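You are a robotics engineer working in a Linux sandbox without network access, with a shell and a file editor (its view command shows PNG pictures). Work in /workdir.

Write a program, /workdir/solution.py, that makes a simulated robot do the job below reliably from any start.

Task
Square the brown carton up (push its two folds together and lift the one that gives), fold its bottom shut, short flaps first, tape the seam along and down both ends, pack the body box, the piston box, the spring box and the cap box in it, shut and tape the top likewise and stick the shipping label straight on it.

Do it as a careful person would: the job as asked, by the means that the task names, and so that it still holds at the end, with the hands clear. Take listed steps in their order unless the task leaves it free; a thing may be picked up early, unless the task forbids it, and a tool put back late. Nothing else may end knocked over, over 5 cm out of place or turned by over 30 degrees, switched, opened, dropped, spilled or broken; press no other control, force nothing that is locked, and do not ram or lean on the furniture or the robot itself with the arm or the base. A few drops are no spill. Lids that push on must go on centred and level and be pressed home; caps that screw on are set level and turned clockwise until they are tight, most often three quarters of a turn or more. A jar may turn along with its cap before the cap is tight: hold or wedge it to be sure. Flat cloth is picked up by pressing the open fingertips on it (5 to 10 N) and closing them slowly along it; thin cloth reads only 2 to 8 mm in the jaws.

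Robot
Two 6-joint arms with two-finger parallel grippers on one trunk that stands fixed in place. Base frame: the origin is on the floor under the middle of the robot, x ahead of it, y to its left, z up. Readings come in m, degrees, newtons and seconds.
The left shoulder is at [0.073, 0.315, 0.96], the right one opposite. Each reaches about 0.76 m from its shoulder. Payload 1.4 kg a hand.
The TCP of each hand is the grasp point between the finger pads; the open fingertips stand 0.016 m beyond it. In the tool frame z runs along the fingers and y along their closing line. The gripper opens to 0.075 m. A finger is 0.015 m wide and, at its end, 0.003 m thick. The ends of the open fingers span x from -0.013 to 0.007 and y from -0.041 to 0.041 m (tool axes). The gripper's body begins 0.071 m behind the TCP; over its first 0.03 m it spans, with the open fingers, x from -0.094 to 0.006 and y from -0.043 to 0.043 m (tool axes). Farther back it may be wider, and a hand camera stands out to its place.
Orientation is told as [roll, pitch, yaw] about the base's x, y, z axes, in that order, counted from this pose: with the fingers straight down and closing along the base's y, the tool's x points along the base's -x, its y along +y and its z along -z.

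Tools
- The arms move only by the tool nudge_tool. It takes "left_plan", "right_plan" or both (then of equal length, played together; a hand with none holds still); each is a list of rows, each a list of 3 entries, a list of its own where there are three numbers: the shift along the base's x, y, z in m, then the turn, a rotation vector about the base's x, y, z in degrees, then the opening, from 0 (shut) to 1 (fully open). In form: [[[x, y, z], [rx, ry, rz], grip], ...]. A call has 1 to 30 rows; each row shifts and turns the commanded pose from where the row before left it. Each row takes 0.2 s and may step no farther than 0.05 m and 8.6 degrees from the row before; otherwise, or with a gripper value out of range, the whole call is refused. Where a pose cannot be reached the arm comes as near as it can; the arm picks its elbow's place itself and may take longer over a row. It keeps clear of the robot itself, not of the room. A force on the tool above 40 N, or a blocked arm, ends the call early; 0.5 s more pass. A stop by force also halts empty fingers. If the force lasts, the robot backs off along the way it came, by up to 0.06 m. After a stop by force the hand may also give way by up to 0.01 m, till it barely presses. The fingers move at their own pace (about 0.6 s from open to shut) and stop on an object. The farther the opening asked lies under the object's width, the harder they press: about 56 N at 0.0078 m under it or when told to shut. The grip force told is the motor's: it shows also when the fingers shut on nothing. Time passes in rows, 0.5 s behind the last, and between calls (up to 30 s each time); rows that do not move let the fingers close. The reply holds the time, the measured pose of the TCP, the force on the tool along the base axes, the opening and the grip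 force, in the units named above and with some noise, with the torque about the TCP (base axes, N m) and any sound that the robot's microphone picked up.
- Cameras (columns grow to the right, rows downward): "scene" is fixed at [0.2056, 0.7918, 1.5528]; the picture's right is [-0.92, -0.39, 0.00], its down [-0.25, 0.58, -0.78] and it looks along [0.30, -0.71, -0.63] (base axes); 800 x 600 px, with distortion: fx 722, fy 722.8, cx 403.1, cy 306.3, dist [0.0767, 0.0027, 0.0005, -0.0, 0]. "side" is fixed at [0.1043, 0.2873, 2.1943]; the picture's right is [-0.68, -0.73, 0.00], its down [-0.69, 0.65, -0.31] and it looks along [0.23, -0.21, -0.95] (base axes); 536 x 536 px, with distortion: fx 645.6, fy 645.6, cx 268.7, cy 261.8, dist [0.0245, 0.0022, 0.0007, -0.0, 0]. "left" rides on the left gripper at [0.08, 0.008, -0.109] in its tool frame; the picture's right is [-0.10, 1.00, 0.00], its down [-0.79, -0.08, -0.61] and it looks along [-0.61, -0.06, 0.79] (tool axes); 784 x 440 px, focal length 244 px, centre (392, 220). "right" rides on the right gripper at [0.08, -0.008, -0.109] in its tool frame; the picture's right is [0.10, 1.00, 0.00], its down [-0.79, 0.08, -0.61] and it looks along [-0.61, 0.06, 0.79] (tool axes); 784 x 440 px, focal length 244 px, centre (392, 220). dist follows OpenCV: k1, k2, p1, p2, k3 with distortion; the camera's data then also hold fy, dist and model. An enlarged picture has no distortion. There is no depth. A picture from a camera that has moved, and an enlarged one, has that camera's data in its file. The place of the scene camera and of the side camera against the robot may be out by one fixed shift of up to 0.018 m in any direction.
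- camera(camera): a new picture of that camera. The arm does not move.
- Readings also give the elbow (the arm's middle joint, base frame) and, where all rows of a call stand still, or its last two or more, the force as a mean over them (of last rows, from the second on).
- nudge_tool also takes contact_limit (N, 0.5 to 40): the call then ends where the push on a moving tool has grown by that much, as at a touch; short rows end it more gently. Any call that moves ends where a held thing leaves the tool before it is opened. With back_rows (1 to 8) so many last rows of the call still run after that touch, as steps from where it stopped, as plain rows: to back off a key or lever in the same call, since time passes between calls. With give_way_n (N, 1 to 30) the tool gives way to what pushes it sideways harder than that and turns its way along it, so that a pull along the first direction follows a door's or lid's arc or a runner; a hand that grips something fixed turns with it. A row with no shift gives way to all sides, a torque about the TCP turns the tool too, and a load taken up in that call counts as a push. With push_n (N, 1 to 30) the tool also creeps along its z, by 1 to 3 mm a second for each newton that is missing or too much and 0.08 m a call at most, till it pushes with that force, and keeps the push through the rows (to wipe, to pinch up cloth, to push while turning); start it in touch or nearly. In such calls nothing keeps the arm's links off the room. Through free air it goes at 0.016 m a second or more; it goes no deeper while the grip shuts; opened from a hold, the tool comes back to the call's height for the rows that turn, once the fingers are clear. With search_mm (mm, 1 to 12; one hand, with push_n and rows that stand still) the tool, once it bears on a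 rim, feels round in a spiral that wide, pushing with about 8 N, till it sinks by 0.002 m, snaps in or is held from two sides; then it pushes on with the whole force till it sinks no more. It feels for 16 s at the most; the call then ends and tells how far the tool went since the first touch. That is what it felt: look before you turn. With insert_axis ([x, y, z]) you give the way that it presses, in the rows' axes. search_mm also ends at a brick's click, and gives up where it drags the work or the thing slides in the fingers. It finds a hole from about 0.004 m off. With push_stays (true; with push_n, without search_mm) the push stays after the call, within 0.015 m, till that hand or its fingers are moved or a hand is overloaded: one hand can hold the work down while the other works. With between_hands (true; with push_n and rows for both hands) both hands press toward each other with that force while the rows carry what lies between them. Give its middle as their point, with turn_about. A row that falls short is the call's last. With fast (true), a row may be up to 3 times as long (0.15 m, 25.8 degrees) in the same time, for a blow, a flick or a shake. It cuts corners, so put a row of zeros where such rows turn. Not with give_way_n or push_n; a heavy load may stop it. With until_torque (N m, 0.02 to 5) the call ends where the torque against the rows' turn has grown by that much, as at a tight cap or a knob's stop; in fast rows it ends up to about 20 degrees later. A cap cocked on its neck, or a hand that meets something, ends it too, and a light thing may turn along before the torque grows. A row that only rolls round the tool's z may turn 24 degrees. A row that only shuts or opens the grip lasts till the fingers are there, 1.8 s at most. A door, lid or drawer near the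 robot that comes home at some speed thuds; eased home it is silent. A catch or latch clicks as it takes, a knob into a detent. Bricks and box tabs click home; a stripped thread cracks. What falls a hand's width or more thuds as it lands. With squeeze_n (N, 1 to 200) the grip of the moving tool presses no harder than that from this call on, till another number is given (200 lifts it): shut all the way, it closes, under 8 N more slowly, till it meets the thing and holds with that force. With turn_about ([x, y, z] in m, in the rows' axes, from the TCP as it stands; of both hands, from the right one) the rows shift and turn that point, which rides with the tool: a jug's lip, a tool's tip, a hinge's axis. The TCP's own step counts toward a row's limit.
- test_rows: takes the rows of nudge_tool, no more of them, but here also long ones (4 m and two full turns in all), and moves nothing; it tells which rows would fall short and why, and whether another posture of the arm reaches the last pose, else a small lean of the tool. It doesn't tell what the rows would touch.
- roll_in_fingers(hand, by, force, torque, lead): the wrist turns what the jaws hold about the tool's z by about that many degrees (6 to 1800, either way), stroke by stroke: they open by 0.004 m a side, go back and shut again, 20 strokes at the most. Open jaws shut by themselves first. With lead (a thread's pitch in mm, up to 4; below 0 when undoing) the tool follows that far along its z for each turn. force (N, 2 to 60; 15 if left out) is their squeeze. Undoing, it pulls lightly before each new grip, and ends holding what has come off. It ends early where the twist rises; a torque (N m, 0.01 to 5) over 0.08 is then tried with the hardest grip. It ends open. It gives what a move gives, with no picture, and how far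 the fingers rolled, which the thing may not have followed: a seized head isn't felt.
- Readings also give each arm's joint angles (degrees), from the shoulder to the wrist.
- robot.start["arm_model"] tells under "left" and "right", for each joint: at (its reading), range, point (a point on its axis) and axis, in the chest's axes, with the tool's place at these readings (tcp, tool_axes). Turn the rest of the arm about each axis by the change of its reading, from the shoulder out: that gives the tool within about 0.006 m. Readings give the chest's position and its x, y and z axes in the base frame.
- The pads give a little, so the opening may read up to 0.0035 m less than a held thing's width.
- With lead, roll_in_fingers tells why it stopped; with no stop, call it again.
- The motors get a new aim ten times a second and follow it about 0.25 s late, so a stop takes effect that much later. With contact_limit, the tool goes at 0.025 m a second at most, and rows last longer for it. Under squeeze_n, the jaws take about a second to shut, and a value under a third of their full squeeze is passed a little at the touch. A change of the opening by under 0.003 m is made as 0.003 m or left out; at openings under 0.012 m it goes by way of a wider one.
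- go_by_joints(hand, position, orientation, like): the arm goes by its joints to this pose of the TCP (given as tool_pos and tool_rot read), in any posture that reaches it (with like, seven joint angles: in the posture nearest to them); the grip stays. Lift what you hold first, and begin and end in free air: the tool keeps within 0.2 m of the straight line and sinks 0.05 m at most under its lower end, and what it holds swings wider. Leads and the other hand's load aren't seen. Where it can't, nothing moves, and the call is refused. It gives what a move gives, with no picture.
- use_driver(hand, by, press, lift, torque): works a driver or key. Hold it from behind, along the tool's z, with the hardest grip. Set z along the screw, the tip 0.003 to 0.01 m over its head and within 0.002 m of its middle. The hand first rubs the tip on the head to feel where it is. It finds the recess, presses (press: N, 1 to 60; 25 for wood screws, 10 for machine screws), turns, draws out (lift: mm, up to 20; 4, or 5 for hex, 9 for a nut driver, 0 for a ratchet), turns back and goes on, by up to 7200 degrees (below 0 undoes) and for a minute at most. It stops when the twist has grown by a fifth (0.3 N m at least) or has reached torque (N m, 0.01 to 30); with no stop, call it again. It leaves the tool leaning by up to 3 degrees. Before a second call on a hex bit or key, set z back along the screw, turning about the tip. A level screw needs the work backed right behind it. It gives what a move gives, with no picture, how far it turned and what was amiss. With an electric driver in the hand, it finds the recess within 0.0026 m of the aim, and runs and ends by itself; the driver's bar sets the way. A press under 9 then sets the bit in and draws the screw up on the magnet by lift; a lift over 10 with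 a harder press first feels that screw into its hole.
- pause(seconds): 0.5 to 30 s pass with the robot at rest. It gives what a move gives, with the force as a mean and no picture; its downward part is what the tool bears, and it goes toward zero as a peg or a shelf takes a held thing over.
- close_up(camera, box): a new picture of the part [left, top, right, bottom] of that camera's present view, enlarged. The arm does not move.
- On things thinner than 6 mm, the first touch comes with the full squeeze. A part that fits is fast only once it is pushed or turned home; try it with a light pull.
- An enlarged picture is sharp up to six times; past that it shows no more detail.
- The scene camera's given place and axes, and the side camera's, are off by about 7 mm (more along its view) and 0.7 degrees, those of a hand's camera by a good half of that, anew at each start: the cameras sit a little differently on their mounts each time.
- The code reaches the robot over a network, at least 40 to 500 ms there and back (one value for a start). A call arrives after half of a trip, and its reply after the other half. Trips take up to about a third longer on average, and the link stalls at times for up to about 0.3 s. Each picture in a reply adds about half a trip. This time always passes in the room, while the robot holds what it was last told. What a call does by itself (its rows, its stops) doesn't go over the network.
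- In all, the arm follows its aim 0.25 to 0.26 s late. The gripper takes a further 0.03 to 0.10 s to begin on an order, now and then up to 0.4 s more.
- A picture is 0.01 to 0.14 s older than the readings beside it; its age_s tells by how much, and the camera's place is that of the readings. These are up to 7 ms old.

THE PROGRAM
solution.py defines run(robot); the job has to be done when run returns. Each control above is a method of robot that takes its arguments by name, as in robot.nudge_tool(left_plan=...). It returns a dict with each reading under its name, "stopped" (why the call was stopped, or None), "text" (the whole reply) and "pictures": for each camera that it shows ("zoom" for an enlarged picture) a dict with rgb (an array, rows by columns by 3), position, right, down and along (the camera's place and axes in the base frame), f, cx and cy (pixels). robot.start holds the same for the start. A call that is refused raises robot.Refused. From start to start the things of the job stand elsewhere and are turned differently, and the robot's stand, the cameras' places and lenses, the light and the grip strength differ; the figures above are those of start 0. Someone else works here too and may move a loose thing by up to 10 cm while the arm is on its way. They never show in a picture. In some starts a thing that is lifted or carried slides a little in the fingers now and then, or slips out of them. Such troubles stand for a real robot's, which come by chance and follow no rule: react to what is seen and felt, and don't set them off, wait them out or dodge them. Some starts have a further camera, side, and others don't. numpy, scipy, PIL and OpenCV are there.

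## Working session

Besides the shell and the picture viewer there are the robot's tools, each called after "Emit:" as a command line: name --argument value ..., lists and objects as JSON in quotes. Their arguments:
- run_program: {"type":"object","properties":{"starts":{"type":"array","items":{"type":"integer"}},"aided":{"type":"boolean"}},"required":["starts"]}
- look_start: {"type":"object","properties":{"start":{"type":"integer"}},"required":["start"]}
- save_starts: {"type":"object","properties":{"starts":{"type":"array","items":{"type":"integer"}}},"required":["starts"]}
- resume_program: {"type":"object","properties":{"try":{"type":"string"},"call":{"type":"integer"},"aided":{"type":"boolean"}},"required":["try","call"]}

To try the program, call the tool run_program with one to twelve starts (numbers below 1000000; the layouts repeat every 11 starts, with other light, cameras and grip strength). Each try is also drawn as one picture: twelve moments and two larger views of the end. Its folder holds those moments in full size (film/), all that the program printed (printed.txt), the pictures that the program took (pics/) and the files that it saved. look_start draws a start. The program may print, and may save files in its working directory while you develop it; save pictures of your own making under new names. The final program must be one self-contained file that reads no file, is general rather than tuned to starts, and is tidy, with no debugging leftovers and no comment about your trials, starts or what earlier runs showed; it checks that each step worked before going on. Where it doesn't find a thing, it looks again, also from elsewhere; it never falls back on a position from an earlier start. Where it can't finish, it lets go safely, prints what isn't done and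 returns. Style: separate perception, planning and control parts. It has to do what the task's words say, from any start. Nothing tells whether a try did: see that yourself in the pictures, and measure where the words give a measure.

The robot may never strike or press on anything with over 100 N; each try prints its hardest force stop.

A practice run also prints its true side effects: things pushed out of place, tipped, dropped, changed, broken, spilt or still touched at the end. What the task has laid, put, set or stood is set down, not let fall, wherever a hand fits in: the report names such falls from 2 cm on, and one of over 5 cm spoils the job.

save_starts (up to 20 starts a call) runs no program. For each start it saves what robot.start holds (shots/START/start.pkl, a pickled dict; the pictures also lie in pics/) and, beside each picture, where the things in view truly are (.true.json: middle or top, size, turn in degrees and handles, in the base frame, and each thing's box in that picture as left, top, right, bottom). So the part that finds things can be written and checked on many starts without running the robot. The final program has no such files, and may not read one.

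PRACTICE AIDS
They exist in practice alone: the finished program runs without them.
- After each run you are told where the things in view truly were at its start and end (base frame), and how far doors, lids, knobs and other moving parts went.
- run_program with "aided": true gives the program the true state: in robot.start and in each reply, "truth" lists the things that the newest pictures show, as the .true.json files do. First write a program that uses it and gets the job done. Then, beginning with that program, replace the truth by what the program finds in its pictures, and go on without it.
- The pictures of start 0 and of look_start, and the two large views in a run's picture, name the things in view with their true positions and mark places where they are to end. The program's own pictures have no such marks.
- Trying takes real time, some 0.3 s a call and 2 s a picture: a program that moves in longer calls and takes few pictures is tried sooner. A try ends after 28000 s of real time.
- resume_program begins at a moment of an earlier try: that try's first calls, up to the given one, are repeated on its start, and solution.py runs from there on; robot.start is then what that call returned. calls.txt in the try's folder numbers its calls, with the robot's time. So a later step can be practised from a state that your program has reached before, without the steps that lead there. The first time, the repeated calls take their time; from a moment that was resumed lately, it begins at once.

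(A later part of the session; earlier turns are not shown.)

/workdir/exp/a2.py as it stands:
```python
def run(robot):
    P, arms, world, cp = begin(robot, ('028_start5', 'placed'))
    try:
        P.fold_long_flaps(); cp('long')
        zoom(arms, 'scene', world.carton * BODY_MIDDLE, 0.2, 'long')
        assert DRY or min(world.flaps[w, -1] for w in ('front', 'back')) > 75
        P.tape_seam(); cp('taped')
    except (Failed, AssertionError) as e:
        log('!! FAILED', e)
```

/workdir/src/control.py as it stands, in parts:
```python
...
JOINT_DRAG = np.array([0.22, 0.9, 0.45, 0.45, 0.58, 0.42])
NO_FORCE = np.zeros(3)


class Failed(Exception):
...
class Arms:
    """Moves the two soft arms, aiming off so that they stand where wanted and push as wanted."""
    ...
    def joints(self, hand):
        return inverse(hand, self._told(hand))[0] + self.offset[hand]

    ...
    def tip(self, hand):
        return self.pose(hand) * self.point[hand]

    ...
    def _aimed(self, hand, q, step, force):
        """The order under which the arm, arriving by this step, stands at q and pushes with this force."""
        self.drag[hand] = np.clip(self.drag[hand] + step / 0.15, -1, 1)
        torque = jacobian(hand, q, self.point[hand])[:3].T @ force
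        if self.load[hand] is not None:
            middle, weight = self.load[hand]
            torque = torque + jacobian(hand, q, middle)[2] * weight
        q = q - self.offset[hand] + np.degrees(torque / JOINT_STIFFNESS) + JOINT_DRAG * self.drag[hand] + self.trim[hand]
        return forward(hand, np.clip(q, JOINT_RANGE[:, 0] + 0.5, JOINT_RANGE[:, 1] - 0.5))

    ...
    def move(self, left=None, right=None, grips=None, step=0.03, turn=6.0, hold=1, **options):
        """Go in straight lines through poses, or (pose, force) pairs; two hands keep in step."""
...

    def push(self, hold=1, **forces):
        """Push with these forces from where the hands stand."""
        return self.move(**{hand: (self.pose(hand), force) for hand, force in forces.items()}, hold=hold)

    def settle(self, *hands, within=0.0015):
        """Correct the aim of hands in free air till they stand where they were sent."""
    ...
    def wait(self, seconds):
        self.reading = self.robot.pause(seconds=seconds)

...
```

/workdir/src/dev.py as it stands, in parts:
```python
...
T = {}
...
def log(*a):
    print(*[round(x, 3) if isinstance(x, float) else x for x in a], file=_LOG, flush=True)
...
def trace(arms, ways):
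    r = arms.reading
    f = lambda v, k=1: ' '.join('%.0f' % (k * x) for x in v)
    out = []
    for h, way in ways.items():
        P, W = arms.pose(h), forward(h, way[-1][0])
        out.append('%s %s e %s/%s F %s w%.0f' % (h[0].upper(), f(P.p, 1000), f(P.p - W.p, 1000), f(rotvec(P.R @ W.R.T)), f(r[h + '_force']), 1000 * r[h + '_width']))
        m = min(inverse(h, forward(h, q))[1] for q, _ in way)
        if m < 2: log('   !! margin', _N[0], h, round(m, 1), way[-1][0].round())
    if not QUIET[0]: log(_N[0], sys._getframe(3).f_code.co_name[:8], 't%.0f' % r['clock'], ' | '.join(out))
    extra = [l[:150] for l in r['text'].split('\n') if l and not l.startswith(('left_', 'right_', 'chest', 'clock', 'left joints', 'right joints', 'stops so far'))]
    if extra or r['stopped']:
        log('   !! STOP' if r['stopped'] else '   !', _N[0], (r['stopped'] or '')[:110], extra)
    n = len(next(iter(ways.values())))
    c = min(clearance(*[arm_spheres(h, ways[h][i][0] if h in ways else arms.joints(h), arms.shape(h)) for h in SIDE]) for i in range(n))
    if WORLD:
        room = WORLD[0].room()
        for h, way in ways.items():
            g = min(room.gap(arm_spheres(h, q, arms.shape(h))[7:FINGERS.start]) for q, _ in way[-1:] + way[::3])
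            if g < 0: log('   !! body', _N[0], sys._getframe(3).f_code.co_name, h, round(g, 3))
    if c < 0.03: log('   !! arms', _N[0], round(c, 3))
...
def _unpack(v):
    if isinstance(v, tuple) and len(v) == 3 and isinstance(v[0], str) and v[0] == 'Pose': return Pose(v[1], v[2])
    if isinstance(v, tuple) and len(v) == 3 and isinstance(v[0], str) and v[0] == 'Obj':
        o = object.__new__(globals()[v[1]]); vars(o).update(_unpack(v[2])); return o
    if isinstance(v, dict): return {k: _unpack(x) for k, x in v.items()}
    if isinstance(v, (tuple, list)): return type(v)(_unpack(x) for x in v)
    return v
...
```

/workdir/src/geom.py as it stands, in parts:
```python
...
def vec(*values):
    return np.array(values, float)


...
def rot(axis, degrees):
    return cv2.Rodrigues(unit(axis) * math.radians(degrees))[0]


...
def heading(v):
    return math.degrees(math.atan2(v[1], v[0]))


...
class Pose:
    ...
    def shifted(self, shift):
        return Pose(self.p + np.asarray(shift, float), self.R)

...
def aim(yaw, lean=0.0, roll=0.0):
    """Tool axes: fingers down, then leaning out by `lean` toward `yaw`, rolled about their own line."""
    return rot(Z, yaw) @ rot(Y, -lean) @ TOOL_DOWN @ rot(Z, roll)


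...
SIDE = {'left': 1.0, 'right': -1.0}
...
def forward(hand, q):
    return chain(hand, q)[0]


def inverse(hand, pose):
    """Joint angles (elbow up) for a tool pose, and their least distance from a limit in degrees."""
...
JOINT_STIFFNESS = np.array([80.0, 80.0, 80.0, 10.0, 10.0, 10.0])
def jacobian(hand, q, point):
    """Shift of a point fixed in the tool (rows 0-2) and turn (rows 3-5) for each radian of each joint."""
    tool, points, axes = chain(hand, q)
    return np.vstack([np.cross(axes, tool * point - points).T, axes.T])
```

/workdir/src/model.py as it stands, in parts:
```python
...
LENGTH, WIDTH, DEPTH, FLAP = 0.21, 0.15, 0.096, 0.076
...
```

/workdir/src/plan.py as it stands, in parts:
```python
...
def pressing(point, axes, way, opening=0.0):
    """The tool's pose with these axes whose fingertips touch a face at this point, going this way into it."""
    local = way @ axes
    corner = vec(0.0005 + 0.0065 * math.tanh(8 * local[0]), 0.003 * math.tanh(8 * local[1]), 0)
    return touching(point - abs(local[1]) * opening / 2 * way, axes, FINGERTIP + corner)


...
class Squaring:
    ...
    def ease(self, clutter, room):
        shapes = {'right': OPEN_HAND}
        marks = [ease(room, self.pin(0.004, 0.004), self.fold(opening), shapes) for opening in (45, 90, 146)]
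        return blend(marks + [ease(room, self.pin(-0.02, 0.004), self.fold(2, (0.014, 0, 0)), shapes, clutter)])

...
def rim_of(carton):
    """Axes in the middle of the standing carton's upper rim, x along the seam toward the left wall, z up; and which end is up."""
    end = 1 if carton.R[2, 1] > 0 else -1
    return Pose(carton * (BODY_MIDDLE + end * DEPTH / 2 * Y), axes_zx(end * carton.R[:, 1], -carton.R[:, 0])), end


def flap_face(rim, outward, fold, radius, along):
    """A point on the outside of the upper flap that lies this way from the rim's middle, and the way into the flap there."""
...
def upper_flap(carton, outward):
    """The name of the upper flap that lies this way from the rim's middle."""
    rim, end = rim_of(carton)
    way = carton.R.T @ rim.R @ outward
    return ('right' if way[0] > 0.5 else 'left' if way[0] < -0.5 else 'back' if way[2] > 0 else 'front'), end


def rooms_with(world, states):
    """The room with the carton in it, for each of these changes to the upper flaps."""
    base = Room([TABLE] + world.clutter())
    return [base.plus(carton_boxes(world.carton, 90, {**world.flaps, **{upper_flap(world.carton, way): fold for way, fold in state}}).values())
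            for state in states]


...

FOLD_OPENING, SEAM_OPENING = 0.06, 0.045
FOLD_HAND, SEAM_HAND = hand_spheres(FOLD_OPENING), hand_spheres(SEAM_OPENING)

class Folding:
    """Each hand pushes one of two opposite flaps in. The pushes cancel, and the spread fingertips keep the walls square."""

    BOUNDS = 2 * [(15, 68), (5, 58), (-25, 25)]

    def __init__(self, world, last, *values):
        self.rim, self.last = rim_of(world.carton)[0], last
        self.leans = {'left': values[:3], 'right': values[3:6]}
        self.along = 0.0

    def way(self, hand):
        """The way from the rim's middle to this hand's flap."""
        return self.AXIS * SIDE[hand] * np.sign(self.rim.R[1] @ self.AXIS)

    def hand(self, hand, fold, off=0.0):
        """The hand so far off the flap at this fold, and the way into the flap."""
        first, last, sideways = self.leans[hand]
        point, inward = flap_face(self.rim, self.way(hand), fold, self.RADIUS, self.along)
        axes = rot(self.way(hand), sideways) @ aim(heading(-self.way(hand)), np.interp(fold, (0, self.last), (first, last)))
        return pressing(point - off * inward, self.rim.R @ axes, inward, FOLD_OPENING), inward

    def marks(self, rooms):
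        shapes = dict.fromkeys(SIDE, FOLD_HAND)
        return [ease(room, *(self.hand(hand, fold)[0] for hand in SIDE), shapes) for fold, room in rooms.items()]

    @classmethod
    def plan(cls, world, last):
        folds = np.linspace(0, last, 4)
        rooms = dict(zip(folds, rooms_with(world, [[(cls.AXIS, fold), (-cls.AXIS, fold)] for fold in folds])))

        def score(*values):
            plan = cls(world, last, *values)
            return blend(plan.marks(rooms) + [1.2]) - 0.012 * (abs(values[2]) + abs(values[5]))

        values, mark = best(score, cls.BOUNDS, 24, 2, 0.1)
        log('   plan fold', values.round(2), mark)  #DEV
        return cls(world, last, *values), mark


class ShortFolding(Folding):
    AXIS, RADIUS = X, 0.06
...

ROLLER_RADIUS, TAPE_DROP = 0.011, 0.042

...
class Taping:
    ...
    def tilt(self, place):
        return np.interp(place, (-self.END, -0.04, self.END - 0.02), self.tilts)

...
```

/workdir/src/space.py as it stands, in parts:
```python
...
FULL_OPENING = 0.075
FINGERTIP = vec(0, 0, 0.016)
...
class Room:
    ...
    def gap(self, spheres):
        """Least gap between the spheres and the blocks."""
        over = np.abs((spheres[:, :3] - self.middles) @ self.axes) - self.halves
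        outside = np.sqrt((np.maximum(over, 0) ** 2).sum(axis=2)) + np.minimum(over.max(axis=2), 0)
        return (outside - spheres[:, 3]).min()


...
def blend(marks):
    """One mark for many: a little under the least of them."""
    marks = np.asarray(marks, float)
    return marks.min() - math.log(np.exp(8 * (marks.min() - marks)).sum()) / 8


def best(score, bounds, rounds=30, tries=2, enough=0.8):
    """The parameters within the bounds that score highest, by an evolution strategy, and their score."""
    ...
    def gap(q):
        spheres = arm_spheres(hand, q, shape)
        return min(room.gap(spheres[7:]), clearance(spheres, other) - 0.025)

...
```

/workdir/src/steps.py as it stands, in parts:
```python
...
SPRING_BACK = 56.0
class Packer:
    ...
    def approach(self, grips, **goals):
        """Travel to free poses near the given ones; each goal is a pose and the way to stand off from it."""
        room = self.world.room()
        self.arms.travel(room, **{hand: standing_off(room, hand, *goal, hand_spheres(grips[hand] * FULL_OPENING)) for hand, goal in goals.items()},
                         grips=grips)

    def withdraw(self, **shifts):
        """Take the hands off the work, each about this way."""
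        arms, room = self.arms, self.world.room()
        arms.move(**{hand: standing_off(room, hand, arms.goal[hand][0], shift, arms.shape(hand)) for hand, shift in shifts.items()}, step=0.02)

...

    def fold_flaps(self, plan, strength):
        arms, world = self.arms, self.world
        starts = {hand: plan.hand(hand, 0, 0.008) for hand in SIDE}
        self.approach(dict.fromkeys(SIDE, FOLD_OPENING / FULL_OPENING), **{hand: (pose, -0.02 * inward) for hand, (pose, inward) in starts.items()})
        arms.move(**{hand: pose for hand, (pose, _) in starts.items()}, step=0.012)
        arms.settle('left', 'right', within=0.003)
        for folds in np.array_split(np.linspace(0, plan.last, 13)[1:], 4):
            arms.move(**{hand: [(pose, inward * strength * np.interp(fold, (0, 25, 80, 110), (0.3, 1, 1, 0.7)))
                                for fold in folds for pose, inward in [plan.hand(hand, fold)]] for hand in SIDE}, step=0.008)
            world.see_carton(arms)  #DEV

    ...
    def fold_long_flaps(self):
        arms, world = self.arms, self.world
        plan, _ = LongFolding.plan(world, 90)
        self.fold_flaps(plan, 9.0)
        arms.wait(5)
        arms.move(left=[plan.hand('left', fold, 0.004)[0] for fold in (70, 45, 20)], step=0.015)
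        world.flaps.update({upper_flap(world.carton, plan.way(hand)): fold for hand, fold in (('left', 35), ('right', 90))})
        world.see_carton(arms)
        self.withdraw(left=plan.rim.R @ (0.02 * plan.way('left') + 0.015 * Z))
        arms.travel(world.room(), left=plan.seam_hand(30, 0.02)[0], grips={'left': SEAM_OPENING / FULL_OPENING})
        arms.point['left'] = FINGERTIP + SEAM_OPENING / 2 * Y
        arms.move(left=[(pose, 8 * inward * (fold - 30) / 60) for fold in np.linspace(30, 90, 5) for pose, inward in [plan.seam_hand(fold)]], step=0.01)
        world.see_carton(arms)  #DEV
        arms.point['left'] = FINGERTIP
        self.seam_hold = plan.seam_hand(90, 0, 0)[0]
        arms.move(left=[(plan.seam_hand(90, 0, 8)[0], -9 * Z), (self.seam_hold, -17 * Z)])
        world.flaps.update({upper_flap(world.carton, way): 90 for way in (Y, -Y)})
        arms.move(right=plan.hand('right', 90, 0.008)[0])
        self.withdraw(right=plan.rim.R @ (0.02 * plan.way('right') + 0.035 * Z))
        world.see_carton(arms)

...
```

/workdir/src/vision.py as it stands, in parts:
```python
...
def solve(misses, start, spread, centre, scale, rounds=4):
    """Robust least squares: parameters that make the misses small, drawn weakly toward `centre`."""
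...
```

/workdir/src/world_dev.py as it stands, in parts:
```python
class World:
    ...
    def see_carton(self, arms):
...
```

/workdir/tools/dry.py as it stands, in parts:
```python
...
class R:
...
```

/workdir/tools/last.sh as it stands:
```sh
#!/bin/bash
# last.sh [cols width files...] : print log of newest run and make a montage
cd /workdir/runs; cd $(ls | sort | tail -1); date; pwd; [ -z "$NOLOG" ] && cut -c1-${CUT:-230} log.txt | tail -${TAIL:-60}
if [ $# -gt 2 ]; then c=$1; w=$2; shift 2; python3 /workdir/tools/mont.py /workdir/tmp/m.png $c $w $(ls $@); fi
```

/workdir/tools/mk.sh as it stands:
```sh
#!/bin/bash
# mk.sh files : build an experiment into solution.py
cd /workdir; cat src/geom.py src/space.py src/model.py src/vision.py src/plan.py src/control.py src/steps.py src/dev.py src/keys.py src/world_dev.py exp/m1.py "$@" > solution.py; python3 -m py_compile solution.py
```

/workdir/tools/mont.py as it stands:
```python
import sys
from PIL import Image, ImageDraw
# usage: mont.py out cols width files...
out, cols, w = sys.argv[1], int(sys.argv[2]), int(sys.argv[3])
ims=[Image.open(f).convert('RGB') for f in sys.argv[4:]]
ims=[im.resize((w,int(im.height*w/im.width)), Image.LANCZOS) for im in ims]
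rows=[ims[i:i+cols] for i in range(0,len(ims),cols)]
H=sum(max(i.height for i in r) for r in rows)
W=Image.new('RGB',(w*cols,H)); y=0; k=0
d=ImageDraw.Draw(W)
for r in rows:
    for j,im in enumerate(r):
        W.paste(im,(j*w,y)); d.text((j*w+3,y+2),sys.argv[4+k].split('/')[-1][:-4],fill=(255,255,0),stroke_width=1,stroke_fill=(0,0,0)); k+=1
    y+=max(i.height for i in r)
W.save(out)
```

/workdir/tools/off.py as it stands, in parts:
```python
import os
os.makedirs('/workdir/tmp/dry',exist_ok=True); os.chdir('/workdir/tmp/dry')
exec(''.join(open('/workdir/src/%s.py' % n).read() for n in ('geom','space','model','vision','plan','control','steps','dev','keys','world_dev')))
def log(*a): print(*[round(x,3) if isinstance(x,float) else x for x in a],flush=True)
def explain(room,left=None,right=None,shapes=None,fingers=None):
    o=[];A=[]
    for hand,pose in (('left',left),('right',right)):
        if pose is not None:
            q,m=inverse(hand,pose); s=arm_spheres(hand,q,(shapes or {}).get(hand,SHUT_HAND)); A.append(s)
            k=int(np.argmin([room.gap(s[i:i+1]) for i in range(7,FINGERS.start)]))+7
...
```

View /workdir/runs/029_start5/film.png

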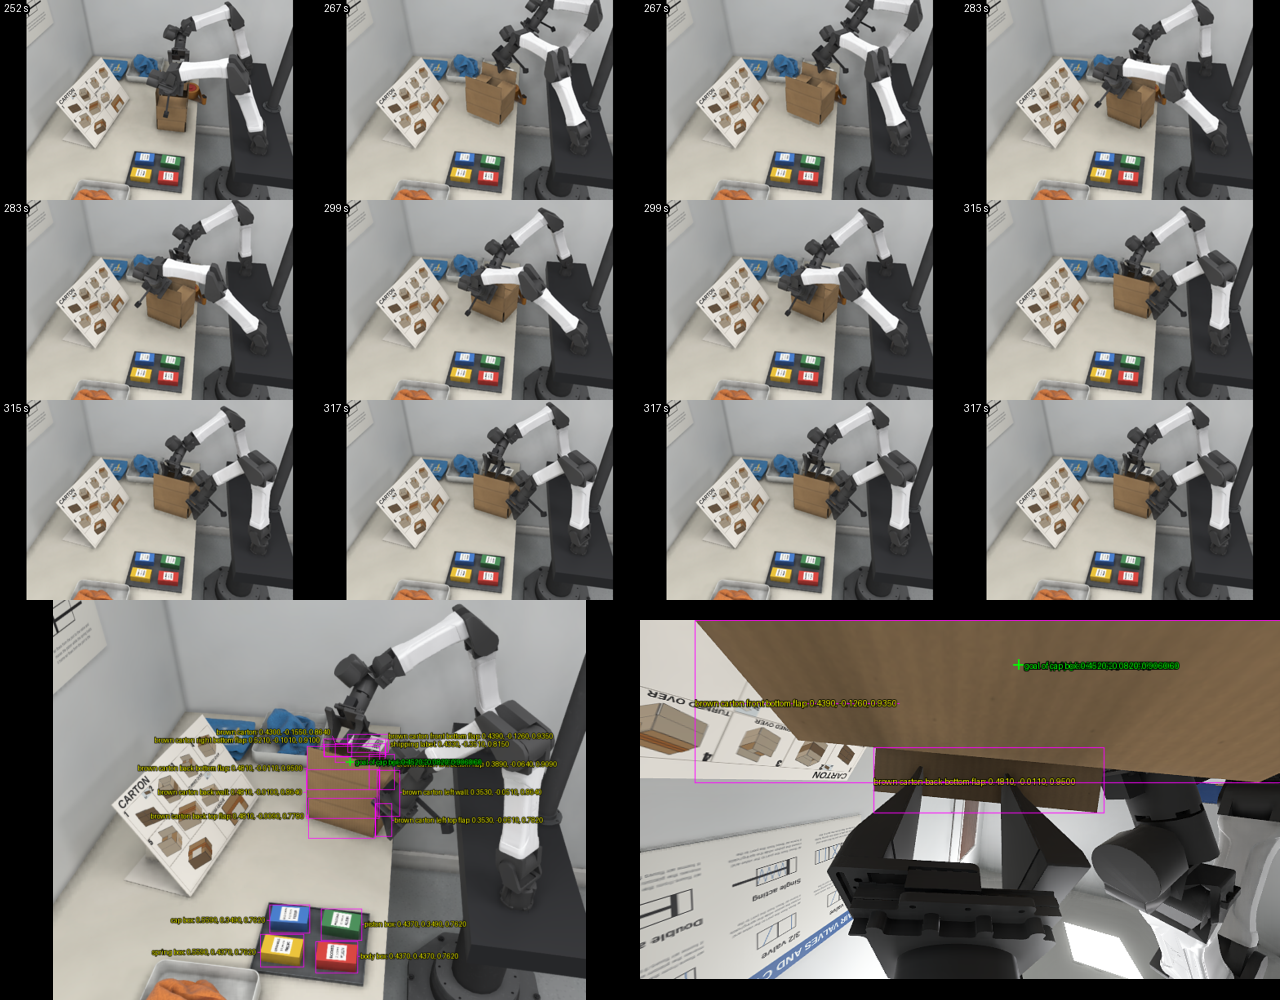

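```bash
cd /workdir
grep -A22 "plan fold\|plan short" runs/027_start5/log.txt | cut -c1-170 | head -40
python3 - <<'EOF'
import re
p='/workdir/src/control.py'; s=open(p).read()
s=s.replace('''    def push(self, hold=1, **forces):''','''    def follow(self, left=None, right=None, spare=8.0):
        """Lead the fingertips through (pose, expected force) pairs, pushing by up to `spare` more or less to stay on the way."""
        ways = {hand: way for hand, way in (('left', left), ('right', right)) if way is not None}
        extra = dict.fromkeys(ways, NO_FORCE)
        for keys in zip(*ways.values()):
            if not self.move(**{hand: (pose, force + extra[hand]) for hand, (pose, force) in zip(ways, keys)}, hold=0):
                return False
            for hand, (pose, _) in zip(ways, keys):
                slope = jacobian(hand, self.joints(hand), self.point[hand])[:3]
                force = extra[hand] + 0.6 * np.linalg.solve(slope / JOINT_STIFFNESS @ slope.T + 0.001 * np.eye(3), pose * self.point[hand] - self.tip(hand))
                extra[hand] = force * min(1.0, spare / np.linalg.norm(force))
        return True

    def push(self, hold=1, **forces):''')
open(p,'w').write(s)

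p='/workdir/src/plan.py'; s=open(p).read()
a=s.index('class Folding:'); b=s.index('ROLLER_RADIUS, TAPE_DROP')
s=s[:a]+'''class Folding:
    """Each hand pushes one of two opposite flaps in. The pushes cancel, and the spread fingertips keep the walls square."""

    BOUNDS = 2 * [(15, 68), (5, 58), (-25, 25)]

    def __init__(self, world, last, *values):
        self.rim, self.last = rim_of(world.carton)[0], last
        self.leans = {'left': values[:3], 'right': values[3:6]}
        self.along = 0.0

    def way(self, hand):
        """The way from the rim's middle to this hand's flap."""
        return self.AXIS * SIDE[hand] * np.sign(self.rim.R[1] @ self.AXIS)

    def radius(self, hand, fold):
        return 0.06

    def hand(self, hand, fold, off=0.0, radius=None):
        """The hand so far off the flap at this fold, and the push that the flap takes there."""
        first, last, sideways = self.leans[hand]
        radius = radius or self.radius(hand, fold)
        point, inward = flap_face(self.rim, self.way(hand), fold, radius, self.along)
        axes = rot(self.way(hand), sideways * fold / self.last) @ aim(heading(-self.way(hand)), np.interp(fold, (0, self.last), (first, last)))
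        return pressing(point - off * inward, self.rim.R @ axes, inward, FOLD_OPENING), inward * self.MOMENT / radius * min(1.0, fold / 20) * (off <= 0)

    @classmethod
    def plan(cls, world, last):
        stages = cls.stages(last)
        ways = [cls(world, last, *np.mean(cls.BOUNDS, axis=1)).way(hand) for hand in SIDE]
        rooms = dict(zip(stages, rooms_with(world, [zip(ways, folds) for folds in stages])))

        def score(*values):
            plan = cls(world, last, *values)
            return blend(plan.marks(rooms) + [1.2]) - 0.012 * (abs(values[2]) + abs(values[5]))

        values, mark = best(score, cls.BOUNDS, 24, 2, 0.1)
        log('   plan fold', values.round(2), mark)  #DEV
        return cls(world, last, *values), mark

    def marks(self, rooms):
        shapes = dict.fromkeys(SIDE, FOLD_HAND)
        return [ease(room, *(self.hand(hand, fold)[0] for hand, fold in zip(SIDE, folds)), shapes) for folds, room in rooms.items()]


class ShortFolding(Folding):
    AXIS, MOMENT = X, 0.28

    @staticmethod
    def stages(last):
        return [(fold, fold) for fold in np.linspace(0, last, 4)]


class LongFolding(Folding):
    """The right hand folds its flap while the left one braces, and then holds the carton down while the left one folds.
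    That hand takes its flap anew, open across the seam, and ends with a finger on each."""

    AXIS, MOMENT, BRACE, TILT = Y, 0.42, 0.038, 25.0
    BOUNDS = Folding.BOUNDS + [(-0.03, 0.0), (0.05, 0.08), (15, 50)]

    def __init__(self, world, last, *values):
        super().__init__(world, last, *values)
        self.near = -np.sign(self.rim.R[0, 0])
        self.along, self.place, self.lean = self.near * values[6], self.near * values[7], values[8]

    @staticmethod
    def stages(last):
        return [(0, 0), (0, 45), (0, 90), (45, 90), (90, 90)]

    def radius(self, hand, fold):
        return np.interp(fold, (50, 90), (0.06, 0.05 if hand == 'left' else 0.04))

    def seam_hand(self, fold, off=0.0, tilt=TILT):
        """The left hand across the seam, its finger on its own flap lower than the other by this tilt."""
        way = self.way('left')
        point, inward = flap_face(self.rim, way, fold, (WIDTH - SEAM_OPENING) / 2, self.place)
        axes = self.rim.R @ rot(X, -way[1] * tilt) @ aim(heading(-self.near * X), self.lean)
        return pressing(point - off * inward, axes, inward).shifted(-SEAM_OPENING / 2 * axes[:, 1]), inward

    def marks(self, rooms):
        shapes, room, anchor = {'left': SEAM_HAND, 'right': FOLD_HAND}, rooms[90, 90], self.hand('right', 90)[0]
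        stages = (35, 0.01, self.TILT), (90, 0, self.TILT), (90, 0, 0)
        return super().marks(rooms) + [ease(room, self.seam_hand(*stage)[0], anchor, shapes) for stage in stages]


'''+s[b:]
open(p,'w').write(s)

p='/workdir/src/steps.py'; s=open(p).read()
a=s.index('    def fold_flaps('); b=s.index('        arms.move(left=[plan.hand(\'left\', fold, 0.004)')
s=s[:a]+'''    def reach_flaps(self, plan, **radii):
        arms = self.arms
        starts = {hand: plan.hand(hand, 0, 0.008, radii.get(hand))[0] for hand in SIDE}
        self.approach(dict.fromkeys(SIDE, FOLD_OPENING / FULL_OPENING), **{hand: (pose, 0.02 * plan.rim.R @ plan.way(hand)) for hand, pose in starts.items()})
        arms.move(**starts, step=0.012)
        arms.settle('left', 'right', within=0.003)

    def fold_short_flaps(self):
        arms, world = self.arms, self.world
        last = 143 if rim_of(world.carton)[1] < 0 else 133
        plan, _ = ShortFolding.plan(world, last)
        self.reach_flaps(plan)
        arms.follow(*([plan.hand(hand, fold) for fold in np.linspace(0, last, 16)] for hand in SIDE), spare=5)
        arms.wait(8)
        arms.move(*([plan.hand(hand, fold)[0] for fold in np.linspace(last, 65, 5)[1:]] for hand in SIDE), step=0.02)
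        world.flaps.update({upper_flap(world.carton, way): last - SPRING_BACK for way in (X, -X)})
        self.withdraw(left=0.02 * Z, right=0.02 * Z)
        world.see_carton(arms)

    def fold_long_flaps(self):
        arms, world = self.arms, self.world
        plan, _ = LongFolding.plan(world, 90)
        self.reach_flaps(plan, left=plan.BRACE)
        folds, flat = np.linspace(0, 88, 10), vec(1, 1, 0)
        way, brace = [plan.hand('right', fold) for fold in folds], plan.hand('left', 6, 0, plan.BRACE)[0]
        arms.follow([(brace, -0.8 * flat * force) for _, force in way], way)
        anchor = plan.hand('right', 90)[0]
        arms.move([plan.hand('left', 0, 0.006, radius)[0] for radius in (plan.BRACE, None)], (anchor, -18 * Z), step=0.012)
        world.see_carton(arms)  #DEV
        anchor, way = arms.pose('right'), [plan.hand('left', fold) for fold in folds]
        arms.follow(way, [(anchor, -18 * Z - 0.4 * flat * force) for _, force in way])
        arms.move((plan.hand('left', 90)[0], -11 * Z), (anchor, -16 * Z))
        world.see_carton(arms)  #DEV
        arms.wait(12)
'''+s[b:]
s=s.replace("for fold in (70, 45, 20)], step=0.015)","for fold in (70, 50, 30)], step=0.015)").replace("(('left', 35), ('right', 90))","(('left', 45), ('right', 90))")
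s=s.replace("plan.seam_hand(30, 0.02)[0]","plan.seam_hand(40, 0.02)[0]").replace("8 * inward * (fold - 30) / 60) for fold in np.linspace(30, 90, 5)","8 * inward * (fold - 40) / 50) for fold in np.linspace(40, 90, 5)")
open(p,'w').write(s)
EOF
tools/mk.sh exp/a2.py && time python3 tools/dry.py 5 && grep plan tmp/dry/log.txt
```

```text
   plan short [65.   40.58 64.83 39.68] 0.386
89 approach t208 L 459 180 967 e -2 1 -2/0 0 -0 F -1 -1 0 w60 | R 459 -131 966 e -1 -3 -4/-0 0 0 F -1 0 -1 w60
90 meet_fla t209 L 460 160 967 e -1 0 -2/-0 0 0 F 2 -0 0 w60 | R 459 -111 966 e -2 -2 -3/-0 0 0 F 2 0 -0 w60
91 settle t210 R 461 -110 970 e 0 -1 0/-0 -0 0 F -0 0 -1 w60
  F 2.0 aim 12.0
92 run t211 L 459 141 967 e -2 2 -2/-0 0 0 F 2 3 1 w60 | R 460 -90 970 e -1 -1 0/0 1 -0 F 1 -3 0 w60
   carton [0.385 0.026 0.864] x [ 0.03 -1.   -0.  ] y [ 0.  0. -1.] open 87 lb=8 rb=8 n 10 fit 0.0006
  F 2.0 aim 19.5
94 run t212 L 461 136 966 e -0 6 -3/1 0 1 F 2 3 1 w60 | R 460 -85 968 e -0 -5 -1/-0 0 -1 F -2 -3 1 w60
   carton [0.385 0.026 0.864] x [ 0.03 -1.   -0.  ] y [-0.  0. -1.] open 87 lb=12 rb=13 n 10 fit 0.0004
  F 2.0 aim 24.5
96 run t214 L 460 133 964 e -1 9 -6/1 0 1 F 1 5 1 w60 | R 462 -80 965 e 1 -5 -4/-1 1 -1 F -1 -5 1 w60
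   carton [0.386 0.026 0.864] x [ 0.03 -1.   -0.  ] y [-0.  0. -1.] open 86 lb=15 rb=19 n 10 fit 0.0005
  F 4.0 aim 27.1
100 run t215 L 458 126 964 e -3 5 -5/1 1 0 F -0 6 1 w60 | R 460 -73 965 e -0 -2 -4/-0 1 -1 F -1 -4 2 w60
   carton [0.385 0.026 0.864] x [ 0.04 -1.    0.  ] y [-0. -0. -1.] open 86 lb=22 rb=25 n 10 fit 0.0006
  F 4.0 aim 33.6
102 run t216 L 459 119 964 e -2 7 -7/2 1 1 F 0 6 0 w60 | R 461 -67 962 e 0 -4 -8/-1 1 -1 F -0 -4 2 w60
   carton [0.386 0.024 0.864] x [ 0.04 -1.   -0.  ] y [ 0.  0. -1.] open 86 lb=28 rb=32 n 10 fit 0.0009
  F 4.0 aim 39.5
104 run t217 L 458 114 961 e -3 9 -9/2 1 1 F -1 5 0 w60 | R 461 -62 959 e 0 -7 -11/-2 1 -1 F -2 -5 -0 w60
   carton [0.386 0.025 0.864] x [ 0.04 -1.   -0.  ] y [ 0.  0. -1.] open 86 lb=33 rb=39 n 10 fit 0.0007
  F 4.0 aim 45.3
   !! margin 149 left -18.1 [ 16.  65.  14. 106.  52. -97.]
   !! margin 150 left -18.1 [ 16.  65.  14. 106.  52. -97.]
   !! margin 151 left -18.1 [ 16.  65.  14. 106.  52. -97.]
   !! margin 152 left -18.1 [ 16.  65.  14. 106.  52. -97.]
   !! margin 153 left -17.2 [ 18.  65.  14. 105.  51. -96.]
   !! margin 154 left -17.2 [ 18.  65.  14. 105.  51. -96.]
   !! margin 155 left -17.2 [ 18.  65.  14. 105.  51. -96.]
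   !! margin 156 left -17.2 [ 18.  65.  14. 105.  51. -96.]
   !! margin 157 left -17.2 [ 18.  65.  14. 105.  51. -96.]
   !! margin 158 left -17.2 [ 18.  65.  14. 105.  51. -96.]
   !! margin 159 left -17.2 [ 18.  65.  14. 105.  51. -96.]
   !! margin 160 left -17.2 [ 18.  65.  14. 105.  51. -96.]
start 5 calls 91 t 111
   plan fold [38.62 43.73 -0.14 59.33 12.96  0.1   0.    0.05 28.42] -4.308
   plan tape [ 10.8    0.    58.67   0.07  80.   -41.51 -72.92] 0.331
real	0m17.582s
user	0m17.586s
sys	0m0.082s
```

```bash
cd /workdir && python3 - <<'EOF'
p='/workdir/src/plan.py'; s=open(p).read()
s=s.replace("BOUNDS = 2 * [(15, 68), (5, 58), (-25, 25)]","BOUNDS = 2 * [(15, 68), (5, 58), (-25, 25), (-25, 25)]")
s=s.replace("{'left': values[:3], 'right': values[3:6]}\n        self.along = 0.0","{'left': values[:4], 'right': values[4:8]}\n        self.along = 0.0")
s=s.replace('''        first, last, sideways = self.leans[hand]
''','''        lean, sideways = (np.interp(fold, (0, self.last), self.leans[hand][k:k + 2]) for k in (0, 2))
''')
s=s.replace("axes = rot(self.way(hand), sideways * fold / self.last) @ aim(heading(-self.way(hand)), np.interp(fold, (0, self.last), (first, last)))","axes = rot(self.way(hand), sideways) @ aim(heading(-self.way(hand)), lean)")
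s=s.replace("- 0.012 * (abs(values[2]) + abs(values[5]))","- 0.006 * np.abs(values[2:4] + values[6:8]).sum()")
s=s.replace("self.near * values[6], self.near * values[7], values[8]","self.near * values[8], self.near * values[9], values[10]")
open(p,'w').write(s)
EOF
tools/mk.sh exp/a2.py && time python3 tools/dry.py 5 && grep plan tmp/dry/log.txt
```

```text
   !! body 161 follow right -0.001
   !! body 165 follow right -0.013
   !! body 166 follow right -0.008
   !! body 167 follow right -0.008
   !! body 168 follow right -0.008
   !! body 169 follow right -0.008
   !! body 170 follow right -0.008
   !! body 171 follow right -0.008
   !! body 172 follow right -0.008
   !! body 173 follow left -0.007
   !! body 173 follow right -0.008
   !! body 174 follow left -0.008
start 5 calls 91 t 112
   plan fold [ 38.56  57.14 -21.28 -15.59  43.46  58.     0.35 -11.99  -0.03   0.08  50.  ] 0.117
   plan tape [ 11.54  16.35  57.43   0.07  80.   -43.03 -68.62] 0.339
real	0m13.671s
user	0m13.815s
sys	0m0.048s
```

```bash
cd /workdir && sed -i "s/    if WORLD:$/    if WORLD and sys._getframe(3).f_code.co_name not in ('follow', 'lift_fold', 'pinch', 'carry_by_flap', 'fold_long_flaps', 'fold_short_flaps'):/" src/dev.py && tools/mk.sh exp/a2.py && python3 tools/dry.py 5
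```

```text
start 5 calls 91 t 112
```

Emit:
resume_program --try "028_start5" --call 147 --aided true

```text
start 5: the program ran to its end; ended at 330 s after 33 calls; force stops 0; side effects: none; picture: runs/030_start5/film.png
truly, at the start (base frame, m): brown carton middle [0.545, 0.173, 0.742], turned -88.0 degrees; body box middle [0.437, 0.437, 0.762], turned -88.0 degrees; brown carton inside top [0.503, 0.172, 0.818], turned -88.0 degrees; piston box middle [0.437, 0.349, 0.762], turned -93.0 degrees; spring box middle [0.559, 0.437, 0.762], turned -91.0 degrees; cap box middle [0.559, 0.349, 0.762], turned -87.0 degrees; shipping label middle [0.433, -0.351, 0.815], turned -106.0 degrees; brown carton back bottom flap middle [0.464, 0.021, 0.751], turned to 0.0 degrees (shut 90.0, open 0.0); brown carton right bottom flap middle [0.468, -0.009, 0.744], turned to -0.0 degrees (shut 90.0, open 0.0); brown carton front bottom flap middle [0.459, 0.171, 0.742], turned to 0.0 degrees (shut 90.0, open 0.0); brown carton left bottom flap middle [0.462, 0.201, 0.748], turned to 0.0 degrees (shut 90.0, open 0.0); brown carton back wall middle [0.55, 0.023, 0.751], turned to 178.0 degrees (shut 90.0, open 0.0); brown carton left wall middle [0.544, 0.203, 0.748], turned to 2.0 degrees (shut 90.0, open 0.0); red tape gun middle [0.538, -0.175, 0.769], turned -2.0 degrees; grey goods tray middle [0.498, 0.393, 0.745], turned -90.0 degrees; brown carton back top flap middle [0.636, 0.026, 0.751], turned to 0.0 degrees (shut 90.0, open 0.0)
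truly, at the end (base frame, m): brown carton middle [0.402, -0.127, 0.864], turned -25.0 degrees; body box middle [0.437, 0.437, 0.762], turned -88.0 degrees; brown carton inside top [0.435, -0.057, 0.906], turned -25.0 degrees; piston box middle [0.437, 0.349, 0.762], turned -93.0 degrees; spring box middle [0.559, 0.437, 0.762], turned -91.0 degrees; cap box middle [0.559, 0.349, 0.762], turned -87.0 degrees; shipping label middle [0.433, -0.351, 0.815], turned -106.0 degrees; brown carton front bottom flap middle [0.415, -0.1, 0.936], turned to 50.6 degrees (shut 90.0, open 0.0); brown carton right bottom flap middle [0.501, -0.086, 0.91], turned to 87.1 degrees (shut 90.0, open 0.0); brown carton back bottom flap middle [0.473, 0.009, 0.95], turned to 1.4 degrees (shut 90.0, open 0.0); brown carton left wall middle [0.341, -0.013, 0.864], turned to 87.4 degrees (shut 90.0, open 0.0); brown carton left bottom flap middle [0.375, -0.031, 0.909], turned to 88.7 degrees (shut 90.0, open 0.0); brown carton left top flap middle [0.341, -0.013, 0.781], turned to -0.0 degrees (shut 90.0, open 0.0); brown carton right wall middle [0.535, -0.104, 0.864], turned to 87.4 degrees (shut 90.0, open 0.0); brown carton back wall middle [0.474, 0.01, 0.864], turned to 92.6 degrees (shut 90.0, open 0.0); brown carton back top flap middle [0.474, 0.01, 0.778], turned to -0.8 degrees (shut 90.0, open 0.0)
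truly, parts that move: brown carton back bottom flap turns from 90 (shut) to 0 (open) degrees: 0 at the start, -1.4 to 5.9 on the way, 1.4 at the end; brown carton right bottom flap turns from 90 (shut) to 0 (open) degrees: -0 at the start, -0 to 90 on the way, 87.1 at the end; brown carton front bottom flap turns from 90 (shut) to 0 (open) degrees: 0 at the start, -1.5 to 90.3 on the way, 50.6 at the end; brown carton left bottom flap turns from 90 (shut) to 0 (open) degrees: 0 at the start, 0 to 90 on the way, 88.7 at the end; brown carton back wall turns from 90 (shut) to 0 (open) degrees: 178 at the start, 90.7 to 178 on the way, 92.6 at the end; brown carton left wall turns from 90 (shut) to 0 (open) degrees: 2 at the start, 2 to 89.4 on the way, 87.4 at the end; brown carton back top flap turns from 90 (shut) to 0 (open) degrees: 0 at the start, -0.9 to 6.8 on the way, -0.8 at the end; brown carton right wall turns from 90 (shut) to 0 (open) degrees: 87.4 at the start, 87.4 to 89.3 on the way, 87.4 at the end
```

```bash
cd /workdir && TAIL=60 CUT=190 tools/last.sh; ls runs/030_start5 runs/030_start5/film runs/030_start5/pics
```

```text
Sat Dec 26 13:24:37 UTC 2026
/workdir/runs/030_start5
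   plan fold [ 38.56  57.14 -21.28 -15.59  43.46  58.     0.35 -11.99  -0.03   0.08  50.  ] 0.117
148 approach t281 L 543 106 957 e -1 1 -1/0 0 0 F -0 0 -0 w60 | R 455 -124 976 e -1 -1 -3/-0 1 0 F 0 0 -0 w60
149 reach_fl t282 L 536 88 954 e -1 2 -4/0 0 0 F 2 -0 1 w60 | R 462 -107 975 e -1 -3 -4/-0 0 -0 F 1 -1 -0 w60
150 settle t283 L 535 87 956 e -2 1 -2/0 0 0 F 0 0 0 w60 | R 466 -105 980 e 3 -1 1/0 -0 0 F -2 -2 -0 w60
151 settle t284 L 537 87 962 e 0 0 4/0 -0 0 F -3 1 -1 w60 | R 464 -103 981 e 0 1 1/0 -0 -0 F 3 2 1 w60
152 settle t285 L 537 86 961 e 1 -0 3/0 -0 0 F 0 0 1 w60
153 follow t286 L 534 75 962 e 0 -1 4/-0 -0 0 F -0 1 -1 w60 | R 465 -96 980 e -1 1 1/0 0 0 F -2 0 -0 w60
154 follow t286 L 536 72 962 e 2 -5 4/-1 -0 -0 F 2 3 0 w60 | R 470 -84 979 e -0 3 0/0 0 0 F -1 -3 0 w60
155 follow t288 L 535 71 961 e 1 -5 2/-1 -0 -0 F 2 5 2 w60 | R 473 -76 976 e -0 3 -0/0 0 0 F -4 -6 1 w60
156 follow t288 L 535 73 958 e 1 -3 0/-0 -0 -0 F -0 4 0 w60 | R 476 -71 969 e -1 -1 -5/-1 1 -0 F -3 -6 3 w60
157 follow t289 L 534 75 958 e 0 -1 -1/0 0 0 F 2 5 -0 w60 | R 478 -65 964 e -3 -6 -8/-2 1 -0 F -2 -5 3 w60
158 follow t290 L 535 81 956 e 2 5 -2/1 0 1 F 1 6 0 w60 | R 482 -58 963 e -4 -9 -8/-2 1 -1 F -2 -7 4 w60
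159 follow t290 L 537 81 957 e 3 5 -1/1 0 1 F 2 5 2 w60 | R 487 -50 957 e 1 -4 -5/-2 0 -1 F -1 -6 5 w60
160 follow t291 L 537 82 957 e 3 6 -1/1 0 1 F 2 3 1 w60 | R 488 -48 954 e 2 -2 0/-1 -0 -1 F -2 -5 7 w60
161 follow t292 L 537 82 954 e 3 6 -4/1 0 1 F 3 3 1 w60 | R 490 -46 948 e 3 2 2/-1 -1 -1 F -2 -4 8 w60
162 follow t293 L 535 81 953 e 1 5 -5/1 1 1 F -2 2 -2 w60 | R 490 -46 939 e 5 4 1/-1 -2 -0 F 2 -1 9 w60
163 fold_lon t295 L 537 85 984 e 1 1 4/0 -1 0 F -1 0 -0 w60 | R 490 -52 923 e 4 -1 -13/-2 -1 -0 F -0 -0 17 w60
   carton [ 0.46  -0.068  0.863] x [ 0.94 -0.33 -0.  ] y [ 0.  0. -1.] open 89 fb=90 lb=90 rb=90 kt=3 ft=3 n 10 fit 0.0017
165 follow t296 L 535 82 981 e 1 3 1/0 -0 0 F -1 -0 0 w60 | R 510 -45 936 e 20 7 12/1 -9 2 F -1 -1 3 w60
   !! STOP 165 stopped in row 1 (right hand): the arm was blocked (hand on something outside); the commanded pose is now the  ['stopped in row 1 (right hand): the arm was blocked (hand on so
166 fold_lon t299 L 525 64 915 e 11 41 -24/11 -0 4 F 1 -0 1 w60 | R 513 -45 933 e 23 7 10/1 -7 1 F -0 -1 2 w60
   !! STOP 166 stopped in row 8 (right hand): the arm was blocked (hand on something outside); the commanded pose is now the  ['stopped in row 8 (right hand): the arm was blocked (hand on so
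   carton [ 0.453 -0.088  0.863] x [ 0.94 -0.33  0.  ] y [ 0.  0. -1.] open 88 fb=84 lb=90 rb=89 ft=3 n 10 fit 0.0015
169 fold_lon t314 L 526 50 979 e -3 -8 1/-0 0 -1 F 0 -1 -0 w60
   carton [ 0.437 -0.123  0.863] x [ 0.93 -0.36 -0.  ] y [ 0.    0.01 -1.  ] open 88 fb=73 lb=89 rb=88 ft=6 n 10 fit 0.0014
171 withdraw t315 L 533 67 993 e -4 -7 1/-0 0 -1 F -2 0 -1 w60
172 fold_lon t322 L 409 74 995 e -3 -6 6/-1 -2 -0 F 0 -0 0 w45
173 fold_lon t324 L 362 56 890 e -35 16 -51/5 9 0 F 1 1 2 w45
   carton [ 0.437 -0.123  0.863] x [ 0.93 -0.36 -0.  ] y [ 0.  0. -1.] open 88 fb=73 lb=89 rb=88 ft=6 n 10 fit 0.0018
175 fold_lon t327 L 319 87 841 e -75 53 -91/15 20 -2 F 0 1 1 w45
176 fold_lon t328 R 480 -52 939 e -6 -1 -5/-2 2 -1 F 1 1 2 w60
177 withdraw t329 R 466 -73 966 e -12 -3 -14/-3 5 -1 F -0 1 -1 w60
   carton [ 0.402 -0.127  0.863] x [ 0.91 -0.42  0.  ] y [ 0.  0. -1.] open 87 fb=51 lb=89 rb=87 ft=6 n 10 fit 0.0015
== checkpoint long call 178
!! FAILED 
runs/030_start5:
calls.txt
cp_long.pkl
film
film.png
log.txt
long.pkl
long.png
pics
printed.txt
solution.py

runs/030_start5/film:
00_272s.png
01_272s.png
02_287s.png
03_287s.png
04_312s.png
05_312s.png
06_329s.png
07_329s.png
08_329s.png
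09_329s.png
10_330s.png
11_330s.png

runs/030_start5/pics:
181_side.json
181_side.png
199_side.json
199_side.png
202_side.json
202_side.png
206_side.json
206_side.png
210_side.json
210_side.png
215_side.json
215_side.png
216_scene.json
216_scene.png
217_zoom.json
217_zoom.png
```

```bash
cd /workdir && head -c 900 runs/030_start5/calls.txt; echo; grep -n "^16[3-6]" runs/030_start5/calls.txt | cut -c1-500; grep -h "STOP" runs/*/log.txt | cut -c1-200 | sort | uniq -c | sort -rn | head -20; cat > tmp/q1.py <<'EOF'
exec(open('/workdir/tools/off.py').read())
S=_unpack(pickle.load(open('/workdir/runs/028_start5/cp_placed.pkl','rb'))); world=S['state']['packer'].world
plan=LongFolding(world,90,*[ 38.56,57.14,-21.28,-15.59,43.46,58.,0.35,-11.99,-0.03,0.08,50.])
for hand,pose in (('right',plan.hand('right',90)[0]),('left',plan.hand('left',90)[0]),('left',plan.seam_hand(90,0,0)[0])):
  q=inverse(hand,pose)[0]; print(hand,q.round())
  for F in (10,14,18,20):
    dq=np.degrees(jacobian(hand,q,FINGERTIP)[:3].T@(-F*Z)/JOINT_STIFFNESS); print(F,dq.round(1),np.round(pose.gap(forward(hand,q+dq)),3))
EOF
python3 tmp/q1.py
```

```text
1 4.3 s nudge_tool
2 6.9 s nudge_tool
3 8.5 s nudge_tool
4 10.2 s nudge_tool
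5 12.4 s nudge_tool
6 15.0 s nudge_tool
7 16.6 s nudge_tool
8 17.3 s nudge_tool
9 18.1 s nudge_tool
10 19.5 s nudge_tool
11 21.0 s nudge_tool
12 22.4 s nudge_tool
13 22.5 s camera
14 29.3 s nudge_tool
15 31.5 s nudge_tool
16 33.1 s nudge_tool
17 34.6 s nudge_tool
18 36.8 s nudge_tool
19 42.6 s nudge_tool
20 44.2 s nudge_tool
21 45.5 s nudge_tool
22 47.1 s nudge_tool
23 48.5 s nudge_tool
24 48.6 s camera
25 48.7 s camera
26 57.2 s nudge_tool
27 59.0 s nudge_tool
28 61.4 s nudge_tool
29 62.9 s nudge_tool
30 63.0 s camera
31 68.7 s nudge_tool
32 70.3 s nudge_tool
33 71.6 s nudge_tool
34 72.4 s nudge_tool
35 73.2 s nudge_tool
36 74.0 s nudge_tool
37 75.7 s nudge_tool
38 76.9 s nudge_tool
39 78.7 s nudge_tool
40 78.7 s camera
41 80.1 s nudge_tool
42 82.9 s nudge_tool
43 89.1 s nudge_tool
44 90.7 s pause
45 90.7 s cam
163:163 294.8 s nudge_tool
164:164 294.9 s camera
165:165 296.2 s nudge_tool
166:166 298.9 s nudge_tool
      1    STOP stopped in row 6 (left hand): the force on the tool passed its limit at 46 N (the readings are from after the stop); the commanded pose is now the measured one ['stops so far: 1, the hardest a
      1    STOP stopped in row 6 (left hand): the arm was blocked (hand on something outside); the commanded pose is now the measured one ['stops so far: 1', 'stopped in row 6 (left hand): the arm was blocked
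      1    !! STOP 166 stopped in row 8 (right hand): the arm was blocked (hand on something outside); the commanded pose is now the  ['stopped in row 8 (right hand): the arm was blocked (hand on something ou
      1    !! STOP 165 stopped in row 1 (right hand): the arm was blocked (hand on something outside); the commanded pose is now the  ['stopped in row 1 (right hand): the arm was blocked (hand on something ou
      1    !! STOP 159 stopped in row 3 (left hand): the held thing left the tool; the commanded pose is now the measured one ['stopped in row 3 (left hand): the held thing left the tool; the commanded pose i
right [ 18.  27.  95.  16.  44. -25.]
10 [ 0.   3.4  2.5  6.4  5.1 -0.5] [ 0.067 12.928]
14 [ 0.   4.7  3.5  8.9  7.2 -0.7] [ 0.093 18.102]
18 [ 0.   6.1  4.5 11.5  9.2 -0.9] [ 0.118 23.277]
20 [ 0.   6.7  5.  12.7 10.2 -1. ] [ 0.131 25.864]
left [ 19.  52.  50.  68.  32. -96.]
10 [0.  3.6 2.1 2.4 7.4 0.7] [ 0.062 11.406]
14 [ 0.   5.   3.   3.4 10.3  0.9] [ 0.086 15.952]
18 [ 0.   6.5  3.8  4.4 13.3  1.2] [ 0.109 20.487]
20 [ 0.   7.2  4.2  4.9 14.8  1.4] [ 0.121 22.75 ]
left [ 43.   6. 121.   5. 106.  14.]
10 [ 0.   3.   2.8  9.1 -1.6 -0. ] [ 0.076 14.953]
14 [ 0.   4.2  3.9 12.7 -2.2 -0. ] [ 0.106 20.933]
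18 [ 0.   5.4  5.  16.4 -2.8 -0. ] [ 0.134 26.913]
20 [ 0.   6.   5.6 18.2 -3.1 -0. ] [ 0.148 29.903]
```

```bash
cd /workdir
python3 - <<'EOF'
p='/workdir/src/control.py'; s=open(p).read()
s=s.replace('''        torque = jacobian(hand, q, self.point[hand])[:3].T @ force
''','''        slope = jacobian(hand, q, self.point[hand])[:3]
        torque = slope.T @ force
        torque *= MAX_GIVE / max(MAX_GIVE, np.linalg.norm(slope @ (torque / JOINT_STIFFNESS)))
''').replace("NO_FORCE = np.zeros(3)\n","NO_FORCE = np.zeros(3)\nMAX_GIVE = 0.105\n")
open(p,'w').write(s)
p='/workdir/src/plan.py'; s=open(p).read()
s=s.replace("FOLD_OPENING, SEAM_OPENING = 0.06, 0.045","FOLD_OPENING, SEAM_OPENING = 0.06, 0.028")
s=s.replace("AXIS, MOMENT, BRACE, TILT = Y, 0.42, 0.038, 25.0","AXIS, MOMENT, BRACE = Y, 0.42, 0.038")
a=s.index("    def seam_hand(self"); b=s.index("ROLLER_RADIUS, TAPE_DROP")
s=s[:a]+'''    def seam_hand(self, fold, off=0.0):
        """The left hand across the seam, with one finger so far off its flap at this fold, and the way into the flap."""
        way = self.way('left')
        point, inward = flap_face(self.rim, way, fold, (WIDTH - SEAM_OPENING) / 2, self.place)
        axes = self.rim.R @ aim(heading(-self.near * X), self.lean)
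        return pressing(point - off * inward, axes, inward).shifted(-SEAM_OPENING / 2 * self.rim.R @ way), inward

    def marks(self, rooms):
        shapes, room, anchor = {'left': SEAM_HAND, 'right': FOLD_HAND}, rooms[90, 90], self.hand('right', 90)[0]
        return super().marks(rooms) + [ease(room, self.seam_hand(*stage)[0], anchor, shapes) for stage in ((40, 0.01), (90, 0))]


'''+s[b:]
s=s.replace("(0.05, 0.08), (15, 50)]","(0.05, 0.08), (10, 42)]")
open(p,'w').write(s)
p='/workdir/src/steps.py'; s=open(p).read()
s=s.replace("(anchor, -18 * Z), step=0.012)","(anchor, -15 * Z), step=0.012)").replace("anchor, way = arms.pose('right'), [plan.hand('left', fold) for fold in folds]","way = [plan.hand('left', fold) for fold in folds]")
s=s.replace("(anchor, -18 * Z - 0.4 * flat * force)","(anchor, -15 * Z - 0.4 * flat * force)").replace("(anchor, -16 * Z))","(anchor, -14 * Z))")
a=s.index("        arms.point['left'] = FINGERTIP + SEAM_OPENING"); b=s.index("        world.flaps.update({upper_flap(world.carton, way): 90")
s=s[:a]+'''        arms.follow(left=[(pose, 6.5 * inward * max(0, fold - 50) / 40) for fold in np.linspace(40, 90, 6) for pose, inward in [plan.seam_hand(fold)]], spare=4)
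        world.see_carton(arms)  #DEV
        self.seam_hold = plan.seam_hand(90)[0]
        arms.move(left=(self.seam_hold, -15 * Z))
'''+s[b:]
s=s.replace("plan.seam_hand(40, 0.02)[0], grips","plan.seam_hand(40, 0.012)[0].shifted(0.015 * Z), grips")
open(p,'w').write(s)
EOF
tools/mk.sh exp/a2.py && time python3 tools/dry.py 5 && grep plan tmp/dry/log.txt
```

```text
start 5 calls 96 t 111
   plan fold [ 41.57  57.75 -21.29 -14.52  25.14  58.    -0.43 -17.08  -0.03   0.08  42.  ] 0.09
   plan tape [  9.74  14.73  57.46   0.07  80.   -43.29 -67.2 ] 0.338
real	0m14.556s
user	0m14.731s
sys	0m0.028s
```

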